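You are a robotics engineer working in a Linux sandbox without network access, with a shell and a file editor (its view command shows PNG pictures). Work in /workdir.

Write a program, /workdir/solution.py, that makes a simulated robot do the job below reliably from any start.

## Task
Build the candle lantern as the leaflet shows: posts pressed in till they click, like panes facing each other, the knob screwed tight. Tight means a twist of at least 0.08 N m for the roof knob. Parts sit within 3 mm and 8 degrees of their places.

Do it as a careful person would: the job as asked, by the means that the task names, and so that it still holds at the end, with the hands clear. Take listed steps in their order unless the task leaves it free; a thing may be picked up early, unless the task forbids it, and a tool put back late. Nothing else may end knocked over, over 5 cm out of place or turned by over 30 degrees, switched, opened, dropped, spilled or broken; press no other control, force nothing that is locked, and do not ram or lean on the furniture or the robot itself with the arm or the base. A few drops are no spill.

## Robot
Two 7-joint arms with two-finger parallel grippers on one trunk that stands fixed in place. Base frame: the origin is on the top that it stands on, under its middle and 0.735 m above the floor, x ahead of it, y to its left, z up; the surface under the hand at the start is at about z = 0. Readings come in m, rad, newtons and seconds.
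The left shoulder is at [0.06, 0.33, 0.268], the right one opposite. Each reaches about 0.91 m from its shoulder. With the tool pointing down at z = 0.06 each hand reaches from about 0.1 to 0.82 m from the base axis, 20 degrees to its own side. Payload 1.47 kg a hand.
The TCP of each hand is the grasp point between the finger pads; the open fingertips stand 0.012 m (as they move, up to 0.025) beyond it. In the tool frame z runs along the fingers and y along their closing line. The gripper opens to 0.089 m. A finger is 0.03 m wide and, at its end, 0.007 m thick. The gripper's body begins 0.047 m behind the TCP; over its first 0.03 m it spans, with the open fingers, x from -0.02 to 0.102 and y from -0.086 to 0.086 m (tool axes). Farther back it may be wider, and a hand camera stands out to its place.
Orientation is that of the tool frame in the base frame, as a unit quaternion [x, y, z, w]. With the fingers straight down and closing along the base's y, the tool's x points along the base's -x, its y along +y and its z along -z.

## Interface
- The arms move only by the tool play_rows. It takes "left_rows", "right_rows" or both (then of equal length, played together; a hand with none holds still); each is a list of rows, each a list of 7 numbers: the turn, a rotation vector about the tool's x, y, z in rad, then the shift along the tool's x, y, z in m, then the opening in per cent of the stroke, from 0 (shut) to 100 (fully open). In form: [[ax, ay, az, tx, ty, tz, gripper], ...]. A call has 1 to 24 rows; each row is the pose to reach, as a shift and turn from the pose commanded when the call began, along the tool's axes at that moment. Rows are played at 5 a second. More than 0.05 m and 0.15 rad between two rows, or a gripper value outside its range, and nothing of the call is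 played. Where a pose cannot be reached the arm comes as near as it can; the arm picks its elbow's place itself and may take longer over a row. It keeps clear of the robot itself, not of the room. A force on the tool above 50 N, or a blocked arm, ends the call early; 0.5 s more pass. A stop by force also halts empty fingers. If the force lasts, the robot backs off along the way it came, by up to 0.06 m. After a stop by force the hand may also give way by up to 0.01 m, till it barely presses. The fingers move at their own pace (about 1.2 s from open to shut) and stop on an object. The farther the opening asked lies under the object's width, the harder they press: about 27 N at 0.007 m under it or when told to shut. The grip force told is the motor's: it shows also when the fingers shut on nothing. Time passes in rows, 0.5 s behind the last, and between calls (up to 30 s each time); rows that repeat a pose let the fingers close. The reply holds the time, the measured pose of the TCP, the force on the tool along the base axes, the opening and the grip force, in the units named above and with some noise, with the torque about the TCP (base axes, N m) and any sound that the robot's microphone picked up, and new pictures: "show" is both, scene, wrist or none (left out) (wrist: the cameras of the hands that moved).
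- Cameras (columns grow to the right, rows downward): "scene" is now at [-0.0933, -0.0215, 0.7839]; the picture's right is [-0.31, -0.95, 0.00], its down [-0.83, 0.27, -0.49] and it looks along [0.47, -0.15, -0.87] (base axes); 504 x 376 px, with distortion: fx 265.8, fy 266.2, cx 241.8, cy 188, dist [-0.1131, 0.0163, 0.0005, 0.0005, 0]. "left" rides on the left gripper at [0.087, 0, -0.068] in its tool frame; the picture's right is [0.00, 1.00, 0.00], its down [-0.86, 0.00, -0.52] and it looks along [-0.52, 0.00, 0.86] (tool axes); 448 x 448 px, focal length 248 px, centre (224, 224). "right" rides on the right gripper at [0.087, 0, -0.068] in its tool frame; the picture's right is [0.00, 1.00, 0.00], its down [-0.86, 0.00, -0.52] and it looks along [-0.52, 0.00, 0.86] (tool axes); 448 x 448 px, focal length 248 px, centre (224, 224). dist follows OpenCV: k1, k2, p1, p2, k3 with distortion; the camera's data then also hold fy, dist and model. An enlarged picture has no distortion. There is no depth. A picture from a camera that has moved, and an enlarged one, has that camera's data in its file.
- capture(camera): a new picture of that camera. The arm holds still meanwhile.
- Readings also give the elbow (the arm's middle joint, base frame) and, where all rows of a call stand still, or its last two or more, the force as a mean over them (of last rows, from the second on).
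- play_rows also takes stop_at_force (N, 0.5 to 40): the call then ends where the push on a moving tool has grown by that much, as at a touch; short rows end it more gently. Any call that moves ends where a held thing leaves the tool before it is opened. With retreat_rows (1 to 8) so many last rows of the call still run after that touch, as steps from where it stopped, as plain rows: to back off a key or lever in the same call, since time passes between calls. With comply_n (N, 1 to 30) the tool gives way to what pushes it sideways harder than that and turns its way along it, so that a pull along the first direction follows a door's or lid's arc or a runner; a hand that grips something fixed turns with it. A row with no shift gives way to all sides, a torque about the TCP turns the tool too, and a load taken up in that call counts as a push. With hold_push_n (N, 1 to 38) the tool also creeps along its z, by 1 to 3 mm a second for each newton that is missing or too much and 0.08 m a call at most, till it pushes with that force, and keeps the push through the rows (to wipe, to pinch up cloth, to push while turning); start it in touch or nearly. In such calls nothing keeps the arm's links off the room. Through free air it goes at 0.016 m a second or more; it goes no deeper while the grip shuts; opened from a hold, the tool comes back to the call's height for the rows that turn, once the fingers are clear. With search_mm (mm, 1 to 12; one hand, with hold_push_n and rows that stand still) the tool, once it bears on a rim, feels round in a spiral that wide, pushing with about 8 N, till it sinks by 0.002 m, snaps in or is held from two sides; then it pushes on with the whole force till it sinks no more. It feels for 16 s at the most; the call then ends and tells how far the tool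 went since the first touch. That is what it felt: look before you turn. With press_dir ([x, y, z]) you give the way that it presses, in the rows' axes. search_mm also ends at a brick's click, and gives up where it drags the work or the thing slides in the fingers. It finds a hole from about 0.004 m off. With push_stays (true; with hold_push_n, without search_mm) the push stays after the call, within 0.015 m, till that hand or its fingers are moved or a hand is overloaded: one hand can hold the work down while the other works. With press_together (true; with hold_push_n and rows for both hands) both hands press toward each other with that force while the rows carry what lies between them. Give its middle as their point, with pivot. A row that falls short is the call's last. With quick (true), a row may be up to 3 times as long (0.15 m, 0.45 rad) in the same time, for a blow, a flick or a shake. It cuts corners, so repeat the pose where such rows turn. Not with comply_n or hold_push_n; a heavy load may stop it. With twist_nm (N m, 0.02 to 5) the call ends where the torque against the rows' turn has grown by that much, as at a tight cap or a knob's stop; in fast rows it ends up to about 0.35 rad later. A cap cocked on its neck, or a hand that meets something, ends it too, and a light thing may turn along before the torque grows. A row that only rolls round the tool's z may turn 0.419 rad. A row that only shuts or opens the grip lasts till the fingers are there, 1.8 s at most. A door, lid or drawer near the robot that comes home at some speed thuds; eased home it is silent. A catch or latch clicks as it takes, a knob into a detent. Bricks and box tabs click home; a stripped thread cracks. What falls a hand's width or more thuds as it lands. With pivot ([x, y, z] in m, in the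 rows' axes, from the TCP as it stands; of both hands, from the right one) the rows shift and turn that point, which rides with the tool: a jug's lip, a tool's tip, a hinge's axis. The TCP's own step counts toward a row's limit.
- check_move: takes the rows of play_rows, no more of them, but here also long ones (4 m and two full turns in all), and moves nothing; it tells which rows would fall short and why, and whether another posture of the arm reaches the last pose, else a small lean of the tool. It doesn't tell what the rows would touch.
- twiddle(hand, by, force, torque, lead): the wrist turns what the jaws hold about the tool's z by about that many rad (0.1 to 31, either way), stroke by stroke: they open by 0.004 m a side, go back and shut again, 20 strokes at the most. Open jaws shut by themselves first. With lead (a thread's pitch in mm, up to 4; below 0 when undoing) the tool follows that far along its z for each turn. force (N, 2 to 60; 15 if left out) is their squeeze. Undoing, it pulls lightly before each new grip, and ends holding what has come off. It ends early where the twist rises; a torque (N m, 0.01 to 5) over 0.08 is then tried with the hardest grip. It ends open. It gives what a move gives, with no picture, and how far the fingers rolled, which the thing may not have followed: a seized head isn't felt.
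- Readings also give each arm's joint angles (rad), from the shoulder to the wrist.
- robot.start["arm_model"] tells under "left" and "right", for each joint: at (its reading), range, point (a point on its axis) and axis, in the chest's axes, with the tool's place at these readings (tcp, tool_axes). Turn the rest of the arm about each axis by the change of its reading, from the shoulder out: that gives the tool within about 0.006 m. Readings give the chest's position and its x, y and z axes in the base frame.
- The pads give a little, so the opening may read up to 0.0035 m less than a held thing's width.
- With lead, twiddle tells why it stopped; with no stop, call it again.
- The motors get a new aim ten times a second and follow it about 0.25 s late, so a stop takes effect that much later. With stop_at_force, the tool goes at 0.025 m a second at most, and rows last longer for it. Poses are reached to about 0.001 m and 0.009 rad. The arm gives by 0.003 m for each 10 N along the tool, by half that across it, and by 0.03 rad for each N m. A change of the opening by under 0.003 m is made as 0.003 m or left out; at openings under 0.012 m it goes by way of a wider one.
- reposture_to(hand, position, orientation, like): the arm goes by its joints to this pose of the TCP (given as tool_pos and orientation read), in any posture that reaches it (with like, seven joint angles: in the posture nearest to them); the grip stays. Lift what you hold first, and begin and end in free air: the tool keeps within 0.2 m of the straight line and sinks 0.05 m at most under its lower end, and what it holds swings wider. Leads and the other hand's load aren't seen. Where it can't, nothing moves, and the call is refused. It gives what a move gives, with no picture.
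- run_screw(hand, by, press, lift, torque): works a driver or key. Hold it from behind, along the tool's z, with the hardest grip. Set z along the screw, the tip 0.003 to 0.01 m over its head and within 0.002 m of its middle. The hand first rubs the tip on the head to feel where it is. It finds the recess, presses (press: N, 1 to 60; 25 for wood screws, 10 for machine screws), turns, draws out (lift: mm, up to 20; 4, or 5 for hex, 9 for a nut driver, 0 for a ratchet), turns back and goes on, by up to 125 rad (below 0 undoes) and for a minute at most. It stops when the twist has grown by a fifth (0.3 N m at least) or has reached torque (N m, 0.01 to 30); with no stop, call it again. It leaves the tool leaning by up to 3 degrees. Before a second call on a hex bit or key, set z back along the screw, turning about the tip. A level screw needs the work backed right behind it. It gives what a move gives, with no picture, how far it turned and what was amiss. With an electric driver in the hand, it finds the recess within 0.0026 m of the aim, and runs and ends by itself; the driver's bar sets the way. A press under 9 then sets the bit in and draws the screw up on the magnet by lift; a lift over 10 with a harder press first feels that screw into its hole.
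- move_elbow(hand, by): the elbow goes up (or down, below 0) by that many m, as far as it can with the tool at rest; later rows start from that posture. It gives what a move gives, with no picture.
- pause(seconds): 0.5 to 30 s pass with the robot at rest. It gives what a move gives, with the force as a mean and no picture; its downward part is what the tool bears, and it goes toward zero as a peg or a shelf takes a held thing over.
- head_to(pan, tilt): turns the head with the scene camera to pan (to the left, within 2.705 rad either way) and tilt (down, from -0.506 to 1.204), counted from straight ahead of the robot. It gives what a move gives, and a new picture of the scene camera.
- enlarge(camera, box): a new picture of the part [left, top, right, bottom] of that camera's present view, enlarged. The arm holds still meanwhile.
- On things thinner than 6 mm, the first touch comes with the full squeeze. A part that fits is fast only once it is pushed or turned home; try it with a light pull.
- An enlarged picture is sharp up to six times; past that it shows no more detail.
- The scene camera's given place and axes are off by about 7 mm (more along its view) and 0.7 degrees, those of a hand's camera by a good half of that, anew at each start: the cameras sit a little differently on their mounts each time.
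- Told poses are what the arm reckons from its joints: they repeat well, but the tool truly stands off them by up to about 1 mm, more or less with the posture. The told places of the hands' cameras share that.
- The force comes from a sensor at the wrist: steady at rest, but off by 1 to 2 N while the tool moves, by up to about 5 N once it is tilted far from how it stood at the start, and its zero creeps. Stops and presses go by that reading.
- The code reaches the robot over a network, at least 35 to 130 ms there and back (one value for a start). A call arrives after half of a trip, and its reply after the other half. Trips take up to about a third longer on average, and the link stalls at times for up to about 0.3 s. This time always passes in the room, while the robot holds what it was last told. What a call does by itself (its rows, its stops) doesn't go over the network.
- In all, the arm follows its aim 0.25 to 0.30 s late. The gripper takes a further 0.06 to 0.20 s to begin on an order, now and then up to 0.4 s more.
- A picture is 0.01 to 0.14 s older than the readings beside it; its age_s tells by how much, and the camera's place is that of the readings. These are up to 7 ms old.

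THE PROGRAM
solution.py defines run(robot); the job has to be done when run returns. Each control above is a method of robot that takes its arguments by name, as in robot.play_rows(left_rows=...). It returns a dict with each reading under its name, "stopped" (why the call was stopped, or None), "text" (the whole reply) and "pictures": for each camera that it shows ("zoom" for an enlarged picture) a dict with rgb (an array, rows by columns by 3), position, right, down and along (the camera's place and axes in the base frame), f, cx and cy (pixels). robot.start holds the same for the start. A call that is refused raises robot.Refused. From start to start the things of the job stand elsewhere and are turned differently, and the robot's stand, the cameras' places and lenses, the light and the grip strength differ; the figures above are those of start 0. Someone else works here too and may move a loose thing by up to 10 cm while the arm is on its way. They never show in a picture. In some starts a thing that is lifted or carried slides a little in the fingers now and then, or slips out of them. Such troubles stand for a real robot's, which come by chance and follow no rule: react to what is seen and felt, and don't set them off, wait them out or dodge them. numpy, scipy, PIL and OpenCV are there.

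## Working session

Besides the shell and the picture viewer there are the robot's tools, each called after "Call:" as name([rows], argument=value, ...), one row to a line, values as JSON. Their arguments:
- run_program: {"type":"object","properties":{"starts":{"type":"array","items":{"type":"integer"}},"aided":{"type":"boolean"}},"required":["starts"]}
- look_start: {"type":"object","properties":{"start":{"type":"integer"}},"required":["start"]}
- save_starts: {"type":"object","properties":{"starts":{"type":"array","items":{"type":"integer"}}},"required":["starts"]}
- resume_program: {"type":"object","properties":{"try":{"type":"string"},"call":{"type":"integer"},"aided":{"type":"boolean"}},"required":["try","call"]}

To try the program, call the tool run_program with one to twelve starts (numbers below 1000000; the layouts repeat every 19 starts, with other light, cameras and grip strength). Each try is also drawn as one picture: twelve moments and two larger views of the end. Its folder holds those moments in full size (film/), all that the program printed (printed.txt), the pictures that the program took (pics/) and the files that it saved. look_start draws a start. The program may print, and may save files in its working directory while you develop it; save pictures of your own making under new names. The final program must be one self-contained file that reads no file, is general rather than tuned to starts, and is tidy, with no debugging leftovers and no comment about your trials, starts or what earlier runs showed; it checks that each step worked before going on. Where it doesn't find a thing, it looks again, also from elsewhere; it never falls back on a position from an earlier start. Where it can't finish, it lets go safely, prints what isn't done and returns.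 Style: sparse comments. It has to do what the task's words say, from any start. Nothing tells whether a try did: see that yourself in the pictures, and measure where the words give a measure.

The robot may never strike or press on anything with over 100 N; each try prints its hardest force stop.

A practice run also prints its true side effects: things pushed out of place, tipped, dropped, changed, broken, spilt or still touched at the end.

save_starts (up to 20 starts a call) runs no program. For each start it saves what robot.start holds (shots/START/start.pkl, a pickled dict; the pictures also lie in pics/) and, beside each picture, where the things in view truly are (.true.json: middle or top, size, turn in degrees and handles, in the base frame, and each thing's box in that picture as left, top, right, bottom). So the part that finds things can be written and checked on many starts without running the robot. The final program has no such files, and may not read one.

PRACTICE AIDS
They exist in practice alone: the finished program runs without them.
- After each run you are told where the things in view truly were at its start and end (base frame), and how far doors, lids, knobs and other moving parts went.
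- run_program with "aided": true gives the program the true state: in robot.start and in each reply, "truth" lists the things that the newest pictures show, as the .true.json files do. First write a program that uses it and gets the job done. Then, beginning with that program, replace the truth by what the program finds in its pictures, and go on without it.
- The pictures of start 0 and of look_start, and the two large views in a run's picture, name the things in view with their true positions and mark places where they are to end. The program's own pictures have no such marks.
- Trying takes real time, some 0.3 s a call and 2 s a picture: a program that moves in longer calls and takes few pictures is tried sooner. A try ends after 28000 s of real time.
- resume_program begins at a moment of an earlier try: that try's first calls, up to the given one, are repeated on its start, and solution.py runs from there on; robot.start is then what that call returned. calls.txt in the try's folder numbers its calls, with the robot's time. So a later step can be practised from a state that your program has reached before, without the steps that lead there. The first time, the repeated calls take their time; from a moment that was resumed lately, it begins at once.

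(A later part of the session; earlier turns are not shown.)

```bash
cd /workdir && cat src/i_job*
```

```text
# ---------------------------------------------------------------- the job

SIDE_STIFFNESS, PUSH_STIFFNESS, TURN_GIVE = 6700, 2200, 0.03
FEELING, TIGHTENING, THREAD_PITCH = 6.5, 0.12, 1 * MM
UNSEEN = Thing("things not yet seen", Shape([block((100, 900), (-380, 380), (0, 135))]), pose())


class Builder:
    def __init__(self, robot):
        self.hands = [Hand(robot, side) for side in ("left", "right")]
        self.scene = Scene(self.hands)
        self.unseen = [UNSEEN]

    # -------- moving

    def go(self, hand, tool):
        for other in self.hands:
            if other is not hand and not other.holding:
                self.park(other)
        hand.parked = False
        travel(hand, tool, self.scene.obstacles(hand.holding) + self.unseen)

    def park(self, hand):
        """Takes the hand aside, from where its camera sees the other hand's work."""
        if not hand.parked:
            side, hand.opening = hand.outward, STROKE
            travel(hand, pose((0.34, side * 0.47, 0.34)) @ spin(z=-side * 1.3) @ spin(y=np.pi - 0.55),
                   self.scene.obstacles() + self.unseen)
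            hand.parked = True

    def picture_from(self, hand, tool, points=None, margin=12 * MM):
        hand.opening = STROKE
        self.go(hand, tool)
        hand.rest()
        return hand.look(points, margin)

    # -------- looking

    def overview(self, height):
        views = []
        for hand in sorted(self.hands, key=lambda hand: hand.parked):
            side = hand.outward
            own = [self.picture_from(hand, hand.aimed((x, side * y, height), (tx, side * ty, 0), compass(side * a)))
                   for x, y, tx, ty, a in ((0.27, 0.18, 0.3, 0.03, 0.8), (0.5, 0.2, 0.62, 0.03, 0.8),
                                           (0.4, -0.05, 0.46, 0.12, 0.6))]
            hand.cast[:] = colour_cast(own)
            views += own
        return views

    def survey(self):
        """Finds the things and corrects both cameras' mounts by the base."""
        scene = self.scene
        for hand in self.hands:
            hand.line(raised(hand.tool, 0.36 - hand.tool[2, 3]), 0.04)
        large, views = [scene.board, scene.leaflet, scene.roof, scene.base], []
        for height in (0.45, 0.5, 0.42):
            views += self.overview(height)
            if all([scene.find(thing, views) for thing in large]):
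                break
        if scene.board.lost or scene.base.lost:
            raise Trouble("the base on its board was not found")
        for hand in sorted(self.hands, key=lambda hand: hand.parked):
            self.calibrate(hand)
        for thing in [*large[:3], *scene.posts, *scene.panes, scene.candle, scene.knob]:
            scene.find(thing, views, hints=[] if thing.lost else [thing.pose])
        scene.note_holders()
        self.unseen = []

    def calibrate(self, hand):
        base, views = self.scene.base, []
        for extra in (0, 0.6):
            for angle, tilt in ((0.1, 0.55), (1.6, 0.3), (3.1, 0.2), (4.4, 0.55), (3.0, 0.6)):
                ahead = compass(hand.outward * (angle + extra))
                eye = base.middle + (0.285 + extra / 20) * (np.cos(tilt) * UP - np.sin(tilt) * ahead)
                try:
                    views.append(self.picture_from(hand, hand.aimed(eye, base.middle, ahead), base.points))
                except Trouble as trouble:
                    print(f"One view left out: {trouble}.")
            if len(views) >= 4:
                hand.mount[:] = np.eye(4)
                place, support = calibrate(views, hand.mount, base.pose, self.scene.sights(base))
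                debug('calibrated', hand.side, show(place), show(hand.mount), round(support, 2))
                if support > 0.42:
                    base.pose = place
                    return
        if len(views) < 4 or support < 0.3:
            raise Trouble(f"the {hand.side} camera does not show the base clearly")

    def inspect(self, part, distance, count, zoom):
        views = []
        for _ in range(count):
            options = [(*vantage(self.scene, hand, part, distance, views), hand) for hand in self.hands]
            cost, tool, hand = min(options, key=lambda option: option[0])
            if tool is None:
                raise Trouble(f"there is no view of the {part.name}")
            views.append(self.picture_from(hand, tool, part.points if zoom else None, 20 * MM))
        return views

    def search(self):
        """Looks over the whole table again for the parts that are not yet fitted."""
        scene = self.scene
        loose = [part for part in scene.parts if part.seat is None]
        for part in loose:
            if part.lost and part.pose is not None:
                part.pose = scene.settled(part, part.pose)
        views = self.overview(0.4)
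        for part in loose:
            part.lost = part.lost or not scene.find(part, views, part.around(0.02), hints=[part.pose])
        for part in loose:
            if part.lost and not scene.find(part, views, slack=0.025, hints=scene.seat_poses(part)):
                scene.find(part, views, scene.base.around(0.07), slack=0.17)

    def locate(self, part):
        """Sets the part's pose by close views, searching ever more widely if it is not where it was."""
        scene = self.scene

        def seats():
            return [T for T in scene.seat_poses(part) if norm((T - part.pose)[:2, 3]) < 0.04]

        def close_by():
            views = self.inspect(part, 0.16 + part.shape.radius, 2, zoom=True)
            return scene.find(part, views, part.around(0.025), 0.025, [part.pose, *seats()], least_support=0.3)

        def near_by():
            return scene.find(part, self.inspect(part, 0.3, 3, zoom=False), part.around(0.2), 0.025, seats())

        if part.lost or not (close_by() or near_by() and close_by()):
            part.lost = True
            self.search()
            part.lost = part.lost or not close_by()
        if part.lost:
            raise Trouble(f"the {part.name} was not found")

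    def confirm(self, hand, part, doubt, least_support):
        """Checks by one picture that the part is where it is thought to be, and takes its pose from that."""
        view, others = hand.look(part.points), self.scene.sights(part)
        place, support = refine([view], part.shape, part.pose, doubt, others)
        moved = norm(carry(place, part.shape.points) - part.points).max()
        debug('   confirm', part.name, 'moved %.1f support %.2f' % (moved / MM, support), show(place))
        sketch('confirm_' + part.name, [view], [(part.shape, place)], others)
        if support < least_support or moved > 6 * MM:
            raise Trouble(f"the {part.name} is not where it was")
        part.pose = place

    def sight_in(self, hand, part, plan):
        """Measures, in the same pictures, how the part sits in the hand and where its seat is."""
        scene, host, guide = self.scene, plan.host, part.kind.guide
        tool, target = hand.tool, host.pose @ plan.place
        part.pose = tool @ hand.held
        foot = part.shape.points[part.shape.points[:, 2] < MM]
        rim = carry(raised(target, plan.entry), foot)
        views, side_view = [hand.look(np.r_[part.points, rim], 25 * MM)], None
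        if part in scene.posts + scene.panes:
            near = carry(part.pose, foot)
            k = norm(near - views[0].camera[:3, 3]).argmin()
            views.append(hand.look(np.array([near[k], rim[k]]), 20 * MM))
            side_view = next(other for other in self.hands if other is not hand).look(part.points - SAG / 2 * UP, SAG)
            side_view.covers += views[0].covers + scene.sights(part)
        hand.held = measure_hold(views, side_view, part.shape, tool, hand.held, hand.width, firm=plan.aim == FIT)
        part.pose = tool @ hand.held
        if host is not scene.table:
            others = scene.sights(host, *(scene.posts if guide is FRAME else []))
            place, support = refine(views, guide, host.pose, (1.2, 1.2, 0.4, 0, 0, 0.7), others)
            debug('   guide', np.round(step_to(host.pose, place) / ([MM] * 3 + [DEG] * 3), 2), 'support %.2f' % support, show(place))
            if support > 0.2:
                scene.move_host(host, place)
        sketch('hand_' + part.name, views + [side_view] * bool(side_view), [(part.shape, part.pose), (guide, host.pose)], [])

    # -------- handling

    def take(self, part, plan):
        hand = plan.hand
        hand.opening = plan.opening
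        self.go(hand, backed(part.pose @ plan.grasp, plan.run_up))
        hand.rest()
        self.confirm(hand, part, (1.5, 1.5, 0.5, 0.5, 0.5, 1), 0.25)
        tool = part.pose @ plan.grasp
        hand.settle(backed(tool, plan.run_up), MM)
        if hand.line(backed(tool, 8 * MM), 5 * MM, stop_at_force=6) or hand.line(tool, 2 * MM, stop_at_force=6):
            if norm(step_to(hand.tool, tool)[:3]) > 3 * MM:
                hand.line(backed(tool, plan.run_up))
                raise Trouble(f"the fingers met something on their way to the {part.name}")
        if part in self.scene.panes and plan.width > PANE_HALF * MM:
            growth = tip_reach(plan.width) - tip_reach(plan.opening)
            if hand.line(backed(tool, -growth - 5 * MM), MM, stop_at_force=3):
                hand.line(backed(hand.tool, growth - MM))
        debug('   at grasp', np.round(step_to(hand.tool, tool) / ([MM] * 3 + [DEG] * 3), 2), hand.load)
        hand.free = hand.load
        hand.grip(max(0, plan.width - plan.squeeze))
        debug('   gripped', hand.width, hand.reading('grasp_force'), hand.load)
        if not max(plan.width - 3.5 * MM, hand.opening + 1.2 * MM) < hand.width < plan.width + 2.5 * MM:
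            hand.grip(plan.opening)
            hand.line(backed(tool, plan.run_up))
            raise Trouble(f"the {part.name} was not between the fingers")
        hand.holding, hand.sounds = part, ""
        hand.held = shifted(inverse(plan.grasp), (inverse(hand.tool) @ tool)[:3, 3] * [1, 0, 1])
        hand.way_back = plan._replace(aim=SET_DOWN, host=self.scene.table, place=part.pose, entry=0.02)

    def hand_over(self, plan, seats):
        """Holds the part up for the other hand to take; returns the plan by which that hand fits it."""
        scene, giver, part = self.scene, plan.hand, plan.hand.holding
        self.lift_clear(giver)
        self.go(giver, plan.place @ inverse(giver.held))
        giver.rest()
        self.sight_in(giver, part, plan)
        scene.fixtures.append(Thing("hand", gripper(giver.width), giver.tool))
        try:
            takers = [hand for hand in self.hands if hand is not giver]
            plan = first_plan(scene, part, [next(ways_onward(scene, takers, part, seats))])
            if plan is None:
                raise Trouble(f"the other hand cannot take the {part.name} over")
            self.take(part, plan)
        finally:
            scene.fixtures.pop()
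        plan.hand.way_back, giver.holding = plan, None
        self.let_go(giver)
        self.park(giver)
        return plan

    def lift_clear(self, hand):
        part = hand.holding
        heights = LIFT * np.arange(1, 6)
        room = room_for(part.shape, raised(hand.tool @ hand.held, heights), self.scene.obstacles(part))
        hand.line(raised(hand.tool, heights[np.argmax(room > 8 * MM)] + SAG), 0.01)

    def lower(self, hand, place, entry, sunk):
        """Feels what the hand holds down into its place; returns whether it got there.

        Side loads are given way to. Where it sits on a rim, it is lifted and set a little away from that rim.
        """
        goal = place @ inverse(hand.held)
        hand.line(raised(goal, entry + HOVER))
        hand.line(raised(goal, entry + 9 * MM))
        hand.free = hand.load
        hand.line(raised(goal, entry + 4 * MM))
        last, stuck, hops = np.inf, 0, 0
        for _ in range(90):
            here, push = hand.tool @ hand.held, hand.push
            height = here[2, 3] - place[2, 3]
            debug('     feel', np.round(step_to(place, here) / ([MM] * 3 + [DEG] * 3), 2), push, level=2)
            if norm((here - place)[:2, 3]) > 6 * MM:
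                break
            if height < sunk and push[2] > 3.5 or height < -9 * MM:
                debug('   lowered', np.round(step_to(place, here) / ([MM] * 3 + [DEG] * 3), 2), push, hand.sounds)
                return True
            stuck, last = stuck + 1 if push[2] > 3.5 and last - height < 0.4 * MM else 0, height
            centre = carry(inverse(hand.tool), here[:3, 3] + UP * np.clip(entry - height, 0, entry) / 2)
            arm = hand.tool[:3, :3] @ centre
            side, twist = push[:3] * [1, 1, 0], push[3:] - np.cross(arm, push[:3])
            if stuck < 2:
                give = 1 / SIDE_STIFFNESS + TURN_GIVE * arm[2] ** 2
                step = 0.8 * np.r_[give * side * (norm(side) > 0.6), TURN_GIVE * twist * (norm(twist) > 0.07)]
                sliding = push[2] < 1.5 and 20 * MM < height < entry - 8 * MM
                step[2] = -8 * MM if sliding else (push[2] - FEELING) / PUSH_STIFFNESS
                hand.play(between(hand.tool, nudged(hand.tool, step, centre), 4 * MM))
                continue
            away = np.cross(twist, UP) / push[2]
            away = away if norm(away) > 0.014 else side if norm(side) > 0.6 else compass(2.4 * hops)
            debug('   BLOCKED %.1f' % (height / MM), push, away)
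            hops, stuck = hops + 1, 0
            if hops > 7:
                break
            hand.play([raised(hand.tool, push[2] / PUSH_STIFFNESS + 2 * MM)])
            hand.line(shifted(goal, (here - place)[:3, 3] + 0.8 * MM * unit(away) + 1.5 * MM * UP))
        hand.line(raised(hand.tool, entry + HOVER + SAG - height), 0.01)
        return False

    def bring(self, plan):
        """Carries what the hand holds to the plan's place and lowers it in."""
        hand, part, taken = plan.hand, plan.hand.holding, plan.hand.held
        sunk = 9 * MM if plan.host is self.scene.table else part.kind.sunk
        self.lift_clear(hand)
        for _ in range(3):
            above = raised(plan.host.pose @ plan.place, plan.entry + HOVER + SAG) @ inverse(hand.held)
            if part is self.scene.roof:
                above = above @ pose((-0.075, 0, 0))
            self.go(hand, above)
            hand.rest()
            hand.held = taken
            self.sight_in(hand, part, plan)
            if self.lower(hand, plan.host.pose @ plan.place, plan.entry, sunk):
                return
        raise Trouble(f"the {part.name} does not go in")

    def press(self, hand):
        """Pushes straight down in short steps, taking out any side load, till the click."""
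        upright = hand.tool
        for _ in range(24):
            push = hand.push
            debug('     press', push.round(2), np.round(step_to(upright, hand.tool) / ([MM] * 3 + [DEG] * 3), 2), level=2)
            if "snap" in hand.sounds or "click" in hand.sounds:
                debug('   snapped', push.round(1), hand.sounds)
                return
            if push[2] > 41:
                break
            step = step_to(hand.tool, upright) + np.r_[push[:3] / SIDE_STIFFNESS, push[3:] * TURN_GIVE]
            step[2] = -min(2.2 * MM, (43 - push[2]) / PUSH_STIFFNESS)
            hand.play([nudged(hand.tool, step)])
        self.let_go(hand)
        raise Trouble("the post did not click")

    def screw(self, hand, place):
        """Turns the knob down in bouts, setting the jaws back on its head after each, till it is tight twice over."""
        knob, hand.holding = hand.holding, None
        knob.pose = hand.tool @ hand.held
        height, tight = knob.pose[2, 3] - place[2, 3], 0
        head = carry(place, UP * inverse(hand.held)[2, 3])
        for _ in range(9):
            hand.call("twiddle", hand=hand.side, by=10, force=15, torque=TIGHTENING, lead=THREAD_PITCH / MM)
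            debug('   twiddled', hand.tool[:3, 3] - head, [l for l in hand.reply['text'].splitlines() if l.startswith(('fingers', 'strokes', 'stopped', 'heard'))])
            hand.opening = max(hand.width, (2 * KNOB_RADIUS + 8) * MM)
            tight = tight + 1 if "rose to the torque" in hand.reply["text"] else 0
            if tight == 2:
                return
            height = max(0, height - hand.reply.get("fingers rolled", 0) / (2 * np.pi) * THREAD_PITCH)
            hand.settle(flat(head + height * UP, yaw_of(hand.tool @ spin(y=np.pi))) @ spin(y=np.pi), 0.7 * MM)
        self.let_go(hand)
        raise Trouble(f"the {knob.name} did not come tight")

    def let_go(self, hand):
        """Takes the load off the tool, opens it and draws it back."""
        if hand.holding:
            for _ in range(5):
                push = hand.push
                if push[2] < 2.5 and norm(push[:2]) < 2.5:
                    break
                rise = 0.8 * min(push[2] - 1, 12) / PUSH_STIFFNESS
                hand.play([nudged(hand.tool, np.r_[push[:2] / SIDE_STIFFNESS, rise, push[3:] * TURN_GIVE])])
                debug('     ease', hand.push.round(2), level=2)
            hand.holding.pose, hand.holding = hand.tool @ hand.held, None
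        plan = hand.way_back
        hand.grip(min(plan.opening, plan.width + RELEASE))
        hand.line(backed(hand.tool, plan.run_up), 0.012)

    def put_back(self):
        for hand in self.hands:
            if hand.holding:
                self.bring(hand.way_back)
                self.let_go(hand)

    def attempt(self, part):
        """Finds the part and takes it one step nearer to its seat; notes the seat if it is then seen in it."""
        scene, kind = self.scene, part.kind
        self.put_back()
        self.locate(part)
        part.seat = scene.seat_under(part) if part.fastened else None
        if part.seat is not None:
            return
        begun = scene.seat_under(part, begun=True) if kind.fastening else None
        seats = scene.free_seats(part) if begun is None else [begun]
        plan = choose_plan(scene, self.hands, part, seats)
        debug('  plan', part.name, plan.hand.side, 'cost %.2f' % plan.cost, 'final' if plan.aim == FIT else 'STAGE', show(plan.grasp), '->', plan.host.name, show(plan.place))
        part.fastened = not kind.fastening
        self.take(part, plan)
        if plan.aim == HAND_OVER:
            plan = self.hand_over(plan, seats)
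        if begun is None or plan.aim != FIT:
            self.bring(plan)
        hand, place = plan.hand, plan.host.pose @ plan.place
        if plan.aim == FIT and kind.fastening == "press":
            self.press(hand)
        if plan.aim == FIT and kind.fastening == "screw":
            self.screw(hand, place)
        part.fastened |= plan.aim == FIT
        self.let_go(hand)
        part.pose = place
        if plan.aim == FIT:
            self.confirm(hand, part, (1, 1, 1, 0.7, 0.7, 0.7), 0.48)
            part.seat = scene.seat_under(part)

    def build(self):
        self.survey()
        for part in self.scene.parts:
            debug('PART', part.name, _B.update(part=part.name) or '')
            troubles = 0
            for _ in range(12):
                try:
                    self.attempt(part)
                except Trouble as trouble:
                    print(f"Trying again: {trouble}.")
                    debug('TROUBLE', trouble)
                    troubles += 1
                    part.lost |= troubles % 3 == 0
                if part.seat is not None:
                    part.pose = part.host.pose @ part.seat
                    break
            else:
                raise Trouble(f"the {part.name} could not be fitted")

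    def withdraw(self):
        """Parks both hands; what could not be put back is lowered till it touches."""
        for hand in self.hands:
            if hand.holding:
                hand.line(raised(hand.tool, -hand.tool[2, 3]), 5 * MM, stop_at_force=4)
                self.let_go(hand)
            self.park(hand)


def run(robot):
    builder = Builder(robot)
    watch(builder)
    for stage in (builder.build, builder.put_back, builder.withdraw):
        try:
            stage()
        except Trouble as trouble:
            print(f"Stopped: {trouble}.")
    missing = [part.name for part in builder.scene.parts if part.seat is None]
    print(f"Not done: {', '.join(missing)}." if missing else "The lantern is built.")
```

```bash
cd /workdir && cat src/a_geometry.py src/b_parts.py src/d_arm.py
```

```text
"""Builds the candle lantern: candle, posts, orange panes, white panes, roof, knob."""
import functools
import itertools
from typing import NamedTuple

import cv2
import numpy as np
from scipy.spatial import ConvexHull
from scipy.spatial.transform import Rotation

MM = 0.001
DEG = np.pi / 180
QUARTER = np.pi / 2
UP = np.array([0.0, 0.0, 1.0])
CORNERS = ((1, 1), (1, -1), (-1, 1), (-1, -1))


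class Trouble(Exception):
    """A step did not go as planned."""


# ---------------------------------------------------------------- poses

def turn(vector):
    return Rotation.from_rotvec(np.array(vector, float)).as_matrix()


def rotvec(matrix):
    return Rotation.from_matrix(matrix).as_rotvec()


def pose(position=(0, 0, 0), rotation=np.eye(3)):
    T = np.zeros(np.broadcast_shapes(np.shape(position)[:-1], np.shape(rotation)[:-2]) + (4, 4))
    T[..., :3, :3], T[..., :3, 3], T[..., 3, 3] = rotation, position, 1
    return T


def spin(x=0.0, y=0.0, z=0.0):
    return pose(rotation=turn([x, y, z]))


def flat(position, yaw=0.0):
    return pose(position, turn(np.multiply.outer(yaw, UP)))


def inverse(T):
    R = np.swapaxes(T[..., :3, :3], -1, -2)
    return pose(-(R @ T[..., :3, 3:])[..., 0], R)


def carry(T, points):
    points = np.asarray(points, float)
    return points @ np.swapaxes(T[..., :3, :3], -1, -2) + (T[..., None, :3, 3] if points.ndim > 1 else T[..., :3, 3])


def shifted(T, by):
    return pose(T[..., :3, 3] + by, T[..., :3, :3])


def raised(T, by):
    return shifted(T, np.multiply.outer(by, UP))


def backed(T, by):
    return T @ pose(np.multiply.outer(by, -UP))


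def nudged(T, step, about=np.zeros(3)):
    """T shifted by step[:3] and turned by step[3:] about its own point `about`, in the outer axes."""
    R = turn(step[..., 3:]) @ T[..., :3, :3]
    return pose(carry(T, about) + step[..., :3] - R @ about, R)


def step_to(A, B):
    return np.concatenate([B[..., :3, 3] - A[..., :3, 3],
                           rotvec(B[..., :3, :3] @ np.swapaxes(A[..., :3, :3], -1, -2))], -1)


def between(A, B, stride, swing=0.1):
    step = step_to(A, B)
    count = int(max(1, np.ceil(norm(step[:3]) / stride), np.ceil(norm(step[3:]) / swing)))
    return nudged(A, np.outer(np.arange(1, count + 1) / count, step))


def yaw_of(T):
    return np.arctan2(T[1, 0] - T[0, 1], T[0, 0] + T[1, 1])


def tilt_of(T):
    return np.arccos(np.clip(T[..., 2, 2], -1, 1))


def wrap(angle, period=2 * np.pi):
    return (angle + period / 2) % period - period / 2


def norm(v):
    return np.sqrt(np.square(v).sum(-1))


def unit(v):
    return v / np.maximum(norm(v)[..., None], 1e-12)


def compass(angle):
    return np.array([np.cos(angle), np.sin(angle), 0 * angle])


def circuit(count):
    return np.arange(count) * 2 * np.pi / count


# ---------------------------------------------------------------- shapes

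class Solid:
    """A convex body with its planes, edges and triangles."""

    def __init__(self, points, colour=None):
        self.points, self.colour = np.array(points, float), colour
        hull = ConvexHull(self.points)
        box = np.c_[np.r_[np.eye(3), -np.eye(3)], np.r_[-self.points.max(0), self.points.min(0)]]
        planes = np.r_[hull.equations, box]
        self.planes = planes[np.unique(planes.round(5) + 0.0, axis=0, return_index=True)[1]]
        self.triangles, self.normals = self.points[hull.simplices], hull.equations[:, :3]
        self.edges = []
        for i, (corners, neighbours) in enumerate(zip(hull.simplices, hull.neighbors)):
            for k, j in enumerate(neighbours):
                a, b = self.normals[i], self.normals[j]
                if i < j and a @ b < 0.9999:
                    self.edges.append((*self.points[np.delete(corners, k)], a, b, a @ b < 0.8))

    def distance(self, points):
        return (points @ self.planes[:, :3].T + self.planes[:, 3]).max(-1)


def square(half, z, at=(0, 0)):
    hx, hy = np.broadcast_to(half, 2)
    return [MM * np.array([at[0] + i * hx, at[1] + j * hy, z]) for i, j in ((1, 1), (-1, 1), (-1, -1), (1, -1))]


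def circle(radius, z, at=(0, 0), sides=32):
    return [MM * (np.array([*at, z]) + radius * compass(a)) for a in circuit(sides)]


def block(x, y, z, colour=None):
    return Solid(MM * np.array(list(itertools.product(x, y, z))), colour)


def lathe(profile, colour=None, sides=32):
    return Solid([p for radius, z in profile for p in circle(radius, z, sides=sides)], colour)


def marking(loop, normal=UP):
    return [(a, b, normal, normal, True) for a, b in zip(loop, loop[1:] + loop[:1])]


def along_edges(edges, spacing, least=1):
    samples = []
    for a, b, n1, n2, crease in edges:
        count = int(np.clip(round(norm(b - a) / spacing), 1, 40))
        shares = (np.arange(count) + 0.5) / count if count >= least else np.linspace(0.3, 0.7, least)
        samples += [(a + t * (b - a), unit(b - a), n1, n2, crease) for t in shares]
    return [np.array(column) for column in zip(*samples)]


class Shape:
    """Solids and markings as pictures show them; `bulk` is a plainer body for collisions and colours.

    `rests` lists how it can lie on a top, each as (tilt, range of headings, number of headings to try).
    Edges are sampled at `spacing`, and short ones `least` times.
    """

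    def __init__(self, solids, markings=(), spacing=2 * MM, least=1, bulk=None, rests=(), glints=()):
        self.solids, self.bulk = solids, bulk or solids
        self.rests = [spin(z=span * k / count) @ spin(x=tilt) for tilt, span, count in rests for k in range(count)]
        self.colours = {s.colour for s in self.bulk} | set(glints)
        self.points = np.vstack([s.points for s in self.bulk])
        self.middle = (self.points.min(0) + self.points.max(0)) / 2
        self.radius = norm(self.points - self.middle).max()
        self.at, self.tangent, self.n1, self.n2, self.crease = along_edges(
            [e for s in solids for e in s.edges] + list(markings), spacing, least)
        skin = np.r_[self.points, along_edges([e for s in self.bulk for e in s.edges], 7 * MM)[0]]
        self.skin = skin[np.unique((skin / (4 * MM)).round(), axis=0, return_index=True)[1]]

    def distance(self, points):
        return np.min([s.distance(points) for s in self.bulk], axis=0)

    @functools.lru_cache(None)
    def surface(self, count):
        """Evenly spread points on the coloured outside: places, normals, colours and the area of each."""
        triangles = np.concatenate([s.triangles for s in self.bulk])
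        normals = np.concatenate([s.normals for s in self.bulk])
        colours = np.array([s.colour or "" for s in self.bulk for _ in s.normals])
        a, b, c = np.swapaxes(triangles, 0, 1)
        areas = np.cumsum(norm(np.cross(b - a, c - a)) / 2 * (colours != ""))
        index = np.arange(count) + 0.5
        face = np.searchsorted(areas, index / count * areas[-1])
        u, v = np.outer((0.7548777, 0.5698403), index) % 1
        u, v = np.where(u + v > 1, (1 - u, 1 - v), (u, v))
        places = a[face] + u[:, None] * (b - a)[face] + v[:, None] * (c - a)[face]
        outside = self.distance(places + 1e-4 * normals[face]) > 0
        return places[outside], normals[face][outside], colours[face][outside], areas[-1] / count


def blocked(eye, points, solids, grow):
    """Which sight lines from the eye to the points cross one of the solids."""
    hit = np.zeros(len(points), bool)
    for solid in solids:
        start = solid.planes[:, :3] @ eye + solid.planes[:, 3] - grow
        rate = (points - eye) @ solid.planes[:, :3].T
        rate[np.abs(rate) < 1e-12] = 1e-12
        t = -start / rate
        hit |= np.where(rate < 0, t, 0).max(1, initial=0) < np.where(rate > 0, t, 1).min(1, initial=1)
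    return hit


def gap(shape, poses, other, place, far=0.04):
    """The room between two shapes, for each pose of the first; no more than `far`."""
    relative = inverse(place) @ poses
    room = np.full(len(poses), far)
    for A, B, M in ((shape, other, relative), (other, shape, inverse(relative))):
        near = np.flatnonzero(B.distance(carry(M, A.middle)) < A.radius + far)
        points = carry(M[near], A.skin)
        close = (np.abs(points - B.middle) < B.points.max(0) - B.middle + far).all(-1)
        np.minimum.at(room, near[np.nonzero(close)[0]], B.distance(points[close]))
    return room


# The kit, in mm; each part's origin is the middle of its underside.
PITCH = 42
BASE_TOP, RING_TOP = 20, 25
TENON, SHOULDER, POST_TOP = 12, 112, 120
PANE_HALF, PANE_TOP = 37, 99
CANDLE_RADIUS, CANDLE_TOP = 19.1, 17
ROOF_PLATE, CHIMNEY_FOOT, CHIMNEY_TOP, STUD_TOP = 8, 24, 42, 52
KNOB_RADIUS, KNOB_NECK, KNOB_TOP = 14, 15.4, 31

BASE = Shape(
    [block((-60, 60), (-60, 60), (0, BASE_TOP), "brown")],
    [e for i, j in CORNERS for e in marking(square(6.8, BASE_TOP, (i * PITCH, j * PITCH)))]
    + marking(circle(23, RING_TOP, sides=48)) + marking(circle(20.3, RING_TOP, sides=48)),
    spacing=3 * MM, rests=[(0, QUARTER, 6)])
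POST = Shape(
    [Solid(square(4, 0) + square(5, 1) + square(5, TENON), "brown"),
     lathe(((3, SHOULDER), (3, POST_TOP - 2.5), (1.5, POST_TOP)), "yellow", 16),
     block((-4.6, 4.6), (-4.6, 4.6), (TENON, SHOULDER), "brown")]
    + [Solid(square(3.45, TENON, at) + square(3.45, SHOULDER - 2.5, at) + square(2.3, SHOULDER, at), "brown")
       for at in 5.55 * np.array(CORNERS)],
    spacing=3 * MM, rests=[(0, QUARTER, 1), (QUARTER, 2 * np.pi, 24)],
    bulk=[block((-9, 9), (-9, 9), (TENON, SHOULDER), "brown"), block((-5, 5), (-5, 5), (0, TENON), "brown"),
          block((-3, 3), (-3, 3), (SHOULDER, POST_TOP), "yellow")])
ORANGE_PANE, WHITE_PANE = (Shape([block((-PANE_HALF, PANE_HALF), (-1.5, 1.5), (0, PANE_TOP), colour)],
                                 spacing=7 * MM, least=7, rests=[(0, np.pi, 12), (QUARTER, np.pi, 8)])
                           for colour in ("yellow", "white"))
CANDLE = Shape([lathe(((CANDLE_RADIUS, 0.8), (CANDLE_RADIUS, CANDLE_TOP)), sides=48)],
               marking(circle(CANDLE_RADIUS - 0.9, CANDLE_TOP, sides=48)), rests=[(0, 0, 1)],
               bulk=[lathe(((CANDLE_RADIUS, 0), (CANDLE_RADIUS, CANDLE_TOP - 0.1)), sides=16),
                     lathe(((CANDLE_RADIUS - 1, CANDLE_TOP - 0.2), (CANDLE_RADIUS - 1, CANDLE_TOP)), "red", 16)])
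ROOF = Shape(
    [block((-60, 60), (-60, 60), (0, ROOF_PLATE), "brown"),
     Solid(square(36, ROOF_PLATE) + square(15, CHIMNEY_FOOT), "yellow"),
     lathe(((14, CHIMNEY_FOOT), (14, CHIMNEY_TOP)), "yellow"),
     lathe(((3, CHIMNEY_TOP), (3, STUD_TOP)), "yellow", 16)],
    [e for i, j in CORNERS for e in marking(circle(3.85, ROOF_PLATE, (i * PITCH, j * PITCH), 12))],
    spacing=3 * MM, rests=[(0, QUARTER, 6)], glints=["white"])
KNOB = Shape([lathe(((9, 0), (9, KNOB_NECK)), "brown"),
              lathe(((KNOB_RADIUS, KNOB_NECK), (KNOB_RADIUS, 25.4), (12.2, 27.5), (9, 29.3), (4.5, 30.6),
                     (1, KNOB_TOP)), "brown")],
             rests=[(0, 0, 1), (90 * DEG, 2 * np.pi, 8), (150 * DEG, 2 * np.pi, 4)])
POST_SEATS = [pose(MM * np.array([i * PITCH, j * PITCH, BASE_TOP - TENON])) for i, j in CORNERS]
PANE_SEATS = [flat(MM * (PITCH * compass(a) + BASE_TOP * UP), a + QUARTER) for a in circuit(4)]
FRAME = Shape(BASE.solids + [Solid(carry(seat, s.points)) for seat in POST_SEATS for s in POST.solids[1:]],
              spacing=4 * MM)

# What stands around it.
BOARD_TOP = 9
BOARD = Shape([block((-370, 370), (-150, 150), (0, BOARD_TOP), "green")], spacing=10 * MM, rests=[(0, np.pi, 24)])
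LEAFLET = Shape(
    [Solid([MM * np.array([x, y + dy, z + dz]) for x in (-210, 210) for y, z in ((-96.5, 5), (51, 264))
            for dy, dz in ((0, 0), (1.8, -0.9))], "paper"),
     Solid([MM * np.array([x, y, z]) for x in (-210, 210) for y, z in ((-96, 0), (52, 261), (96.5, 0))])],
    spacing=10 * MM, rests=[(0, 2 * np.pi, 24)])
CLEATS = Shape([block((-72, 72), (-40, 40), (0, 12), "wood"), block((-40, 40), (-72, 72), (0, 12), "wood")])
RACK = Shape([block((-31, 31), (-19, 19), (0, 14), "wood")])
STAND = Shape([block((-30, 30), (y - 4, y + 4), (0, 18), "wood") for y in (-7, 7)])


# The gripper, in its tool frame.
STROKE = 0.0887


def tip_reach(width):
    """How far the fingertips stand beyond the TCP at this opening."""
    return np.sqrt(0.055 ** 2 - (0.0355 - (STROKE - width) / 2) ** 2) - 0.030


@functools.lru_cache(None)
def gripper_shape(millimetres):
    y, z = millimetres / 2, tip_reach(millimetres * MM) / MM
    solids = [Solid(square((22, 50), -47) + square((32, 54), -100) + square((38, 48), -155))]
    fittings = [block((-60, -30), (-30, 30), (-125, -81)), block((72, 112), (-20, 20), (-102, -60)),
                Solid(square((10, 10), -90, (88, 0)) + square((10, 10), -135, (36, 0)))]
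    for s in (1, -1):
        solids += [block((-15, 15), (s * (y + 1), s * (y + 7)), (z - 50, z)),
                   block((-15, 15), (s * (y + 1), s * (y + 13)), (z - 50, z - 10)),
                   Solid(square((17, 8), z - 42, (0, s * (y + 9))) + square((17, 10), z - 62, (0, s * (y + 12)))
                         + square((10, 6), z - 76, (0, s * (y + 38))) + square((10, 6), -75, (0, s * 40)))]
    return Shape(solids, spacing=5 * MM, bulk=solids + fittings)


def gripper(width):
    return gripper_shape(int(round(np.clip(width, 0, STROKE) / MM)))


# ---------------------------------------------------------------- the arms

class Chain:
    """An arm's kinematics, kept to postures with the elbow up and in front of the robot's back."""

    def __init__(self, model, chest):
        self.at = np.array(model["at"])
        self.low, self.high = np.array(model["range"]).T + np.outer((1, -1), [0.1] * 6 + [0.25])
        self.low[3] = 0.7
        self.points = carry(chest, model["point"])
        self.axes = unit(np.array(model["axis"]) @ chest[:3, :3].T)
        self.tool = chest @ pose(model["tcp"], np.array(model["tool_axes"]).T)
        self.shoulder = self.points[0]

    def forward(self, joints):
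        T, points, axes = np.eye(4)[None].repeat(len(joints), 0), [], []
        for point, axis, angle in zip(self.points, self.axes, (joints - self.at).T):
            points.append(carry(T, point))
            axes.append(T[:, :3, :3] @ axis)
            R = turn(np.outer(angle, axis))
            T = T @ pose(point - R @ point, R)
        return T @ self.tool, np.stack(points, 1), np.stack(axes, 1)

    def solve(self, tools, any_roll=False):
        """Joint angles for each tool pose, and how strained they are (inf where out of reach)."""
        joints = np.tile([0, 0.1, 0, 1.7, 0, 1.3, 0.0], (len(tools), 1))
        out = backed(tools, 0.25)[:, :3, 3] - self.shoulder
        joints[:, 0] = np.arctan2(out[:, 1], out[:, 0]) * self.axes[0, 2]
        T, _, axes = self.forward(joints)
        joints[:, 6] = np.arctan2((np.cross(T[:, :3, 0], tools[:, :3, 0]) * axes[:, 6]).sum(1),
                                  (T[:, :3, 0] * tools[:, :3, 0]).sum(1))
        weights = np.array([1, 1, 1, 0.25, 0.25, 0.25])
        for _ in range(16):
            T, points, axes = self.forward(joints)
            miss = step_to(T, tools) * weights
            J = np.concatenate([np.cross(axes, T[:, None, :3, 3] - points), axes], -1) * weights
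            J[:, 2] = 0
            damping = (1e-5 + 0.1 * norm(miss) ** 2)[:, None, None] * np.eye(7)
            joints += np.linalg.solve(J @ np.swapaxes(J, 1, 2) + damping, J @ miss[..., None])[..., 0].clip(-0.6, 0.6)
        joints[:, 4:7:2] = wrap(joints[:, 4:7:2])
        spare = np.minimum(joints - self.low, self.high - joints)[:, :6 if any_roll else 7]
        strain = np.square(np.maximum(0, 1 - spare / 0.4)).sum(1) + 0.2 * np.maximum(0, 0.5 - np.abs(joints[:, 5]))
        return joints, np.where((norm(miss) < 3e-4) & (spare.min(1) > 0) & (points[:, 3, 0] > -0.04), strain, np.inf)

    def links(self, joints):
        """Centres of the balls that hold the arm from the elbow to the flange."""
        T, points, _ = self.forward(joints)
        forearm = points[:, 3, None] + np.linspace(0, 1, 6)[:, None] * (points[:, 4, None] - points[:, 3, None])
        return np.concatenate([forearm, carry(T, [(0, 0, -0.19), (0, 0, -0.25)])], 1)


def percent(width):
    return float(np.clip(width / STROKE * 100, 0, 100))


class Hand:
    """One arm with its gripper and camera."""

    def __init__(self, robot, side):
        self.robot, self.side, self.reply = robot, side, robot.start
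        start = robot.start
        self.chain = Chain(start["arm_model"][side], pose(start["chest position"], np.array(start["chest axes"]).T))
        self.outward = np.sign(self.chain.shoulder[1])
        self.opening = STROKE
        self.mount, self.cast = np.eye(4), np.zeros(3)
        view = View(start["pictures"][side], self.mount, self.cast)
        self.told_lens, self.f, self.size = inverse(self.tool) @ view.told, view.f, view.size
        self.holding, self.held, self.way_back = None, None, None
        self.parked = False
        self.free, self.sounds = np.zeros(6), ""

    def reading(self, name):
        return np.array(self.reply[f"{self.side}_{name}"], float)

    @property
    def tool(self):
        return pose(self.reading("tool_pos"), Rotation.from_quat(self.reading("orientation")).as_matrix())

    @property
    def lens(self):
        return self.told_lens @ self.mount

    @property
    def load(self):
        return np.r_[self.reading("contact_force"), self.reading("moment")]

    @property
    def push(self):
        """The load over what it was when the tool was last free."""
        return self.load - self.free

    @property
    def width(self):
        return float(self.reading("width"))

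    def call(self, name, **arguments):
        try:
            self.reply = {**self.reply, "stopped": None, **getattr(self.robot, name)(**arguments)}
        except self.robot.Refused as refusal:
            raise Trouble(f"{name} was refused: {refusal}") from None
        self.sounds += " ".join(line for line in self.reply["text"].splitlines() if "heard" in line)
        stopped = self.reply["stopped"] or ""
        if self.holding and ("left the tool" in stopped or self.width < self.opening + 1.2 * MM):
            part, self.holding = self.holding, None
            part.pose, part.lost = self.tool @ self.held, True
            raise Trouble(f"the {part.name} slipped out")
        return stopped

    def play(self, poses, **options):
        """Runs through the poses; returns whether a touch that was asked for ended that."""
        for first in range(0, len(poses), 22):
            moves = inverse(self.tool) @ np.array(poses[first:first + 22])
            rows = [[*map(float, rotvec(M[:3, :3])), *map(float, M[:3, 3]), percent(self.opening)] for M in moves]
            stopped = self.call("play_rows", **{f"{self.side}_rows": rows}, **options)
            if "as much as was asked" in stopped:
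                return True
            if stopped:
                raise Trouble(f"the {self.side} arm was stopped: {stopped}")
        return False

    def line(self, goal, stride=0.02, **options):
        return self.play(between(self.tool, goal, stride), **options)

    def settle(self, goal, within=0.3 * MM):
        for _ in range(3):
            step = step_to(self.tool, goal)
            if norm(step[:3]) < within and norm(step[3:]) < within / 0.1:
                break
            self.play([*between(self.tool, goal, 0.015), goal])

    def reposture(self, tool, joints):
        self.call("reposture_to", hand=self.side, position=tool[:3, 3].tolist(), like=joints.tolist(),
                  orientation=Rotation.from_matrix(tool[:3, :3]).as_quat().tolist())

    def rest(self):
        self.play([self.tool] * 2)

    def grip(self, width):
        self.opening = width
        self.play([self.tool])

    def look(self, points=None, margin=12 * MM):
        """A picture of what the camera sees now, enlarged around the points if there are any."""
        if points is None:
            self.call("capture", camera=self.side)
        else:
            local = carry(inverse(self.tool @ self.lens), points)
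            pixels = (local[:, :2] / np.maximum(local[:, 2:], 0.02) * self.f + self.size / 2).clip(0, self.size)
            side = np.ptp(pixels, axis=0).max() + 2 * margin * self.f / max(local[:, 2].mean(), 0.05)
            side = int(np.clip(side, self.size.min() / 6 + 1, self.size.min()))
            corner = ((pixels.min(0) + pixels.max(0) - side) / 2).clip(0, self.size - side).astype(int).tolist()
            self.call("enlarge", camera=self.side, box=corner + [c + side for c in corner])
        picture = self.reply["pictures"][self.side if points is None else "zoom"]
        return View(picture, self.mount, self.cast, [(gripper(self.width), self.tool)])

    def aimed(self, eye, target, ahead):
        """The tool pose that has the camera look from eye to target, with the fingers toward `ahead`."""
        along = unit(np.subtract(target, eye))
        right = unit(np.cross(ahead, along))
        return pose(eye, np.stack([right, np.cross(along, right), along], -1)) @ inverse(self.lens)
```

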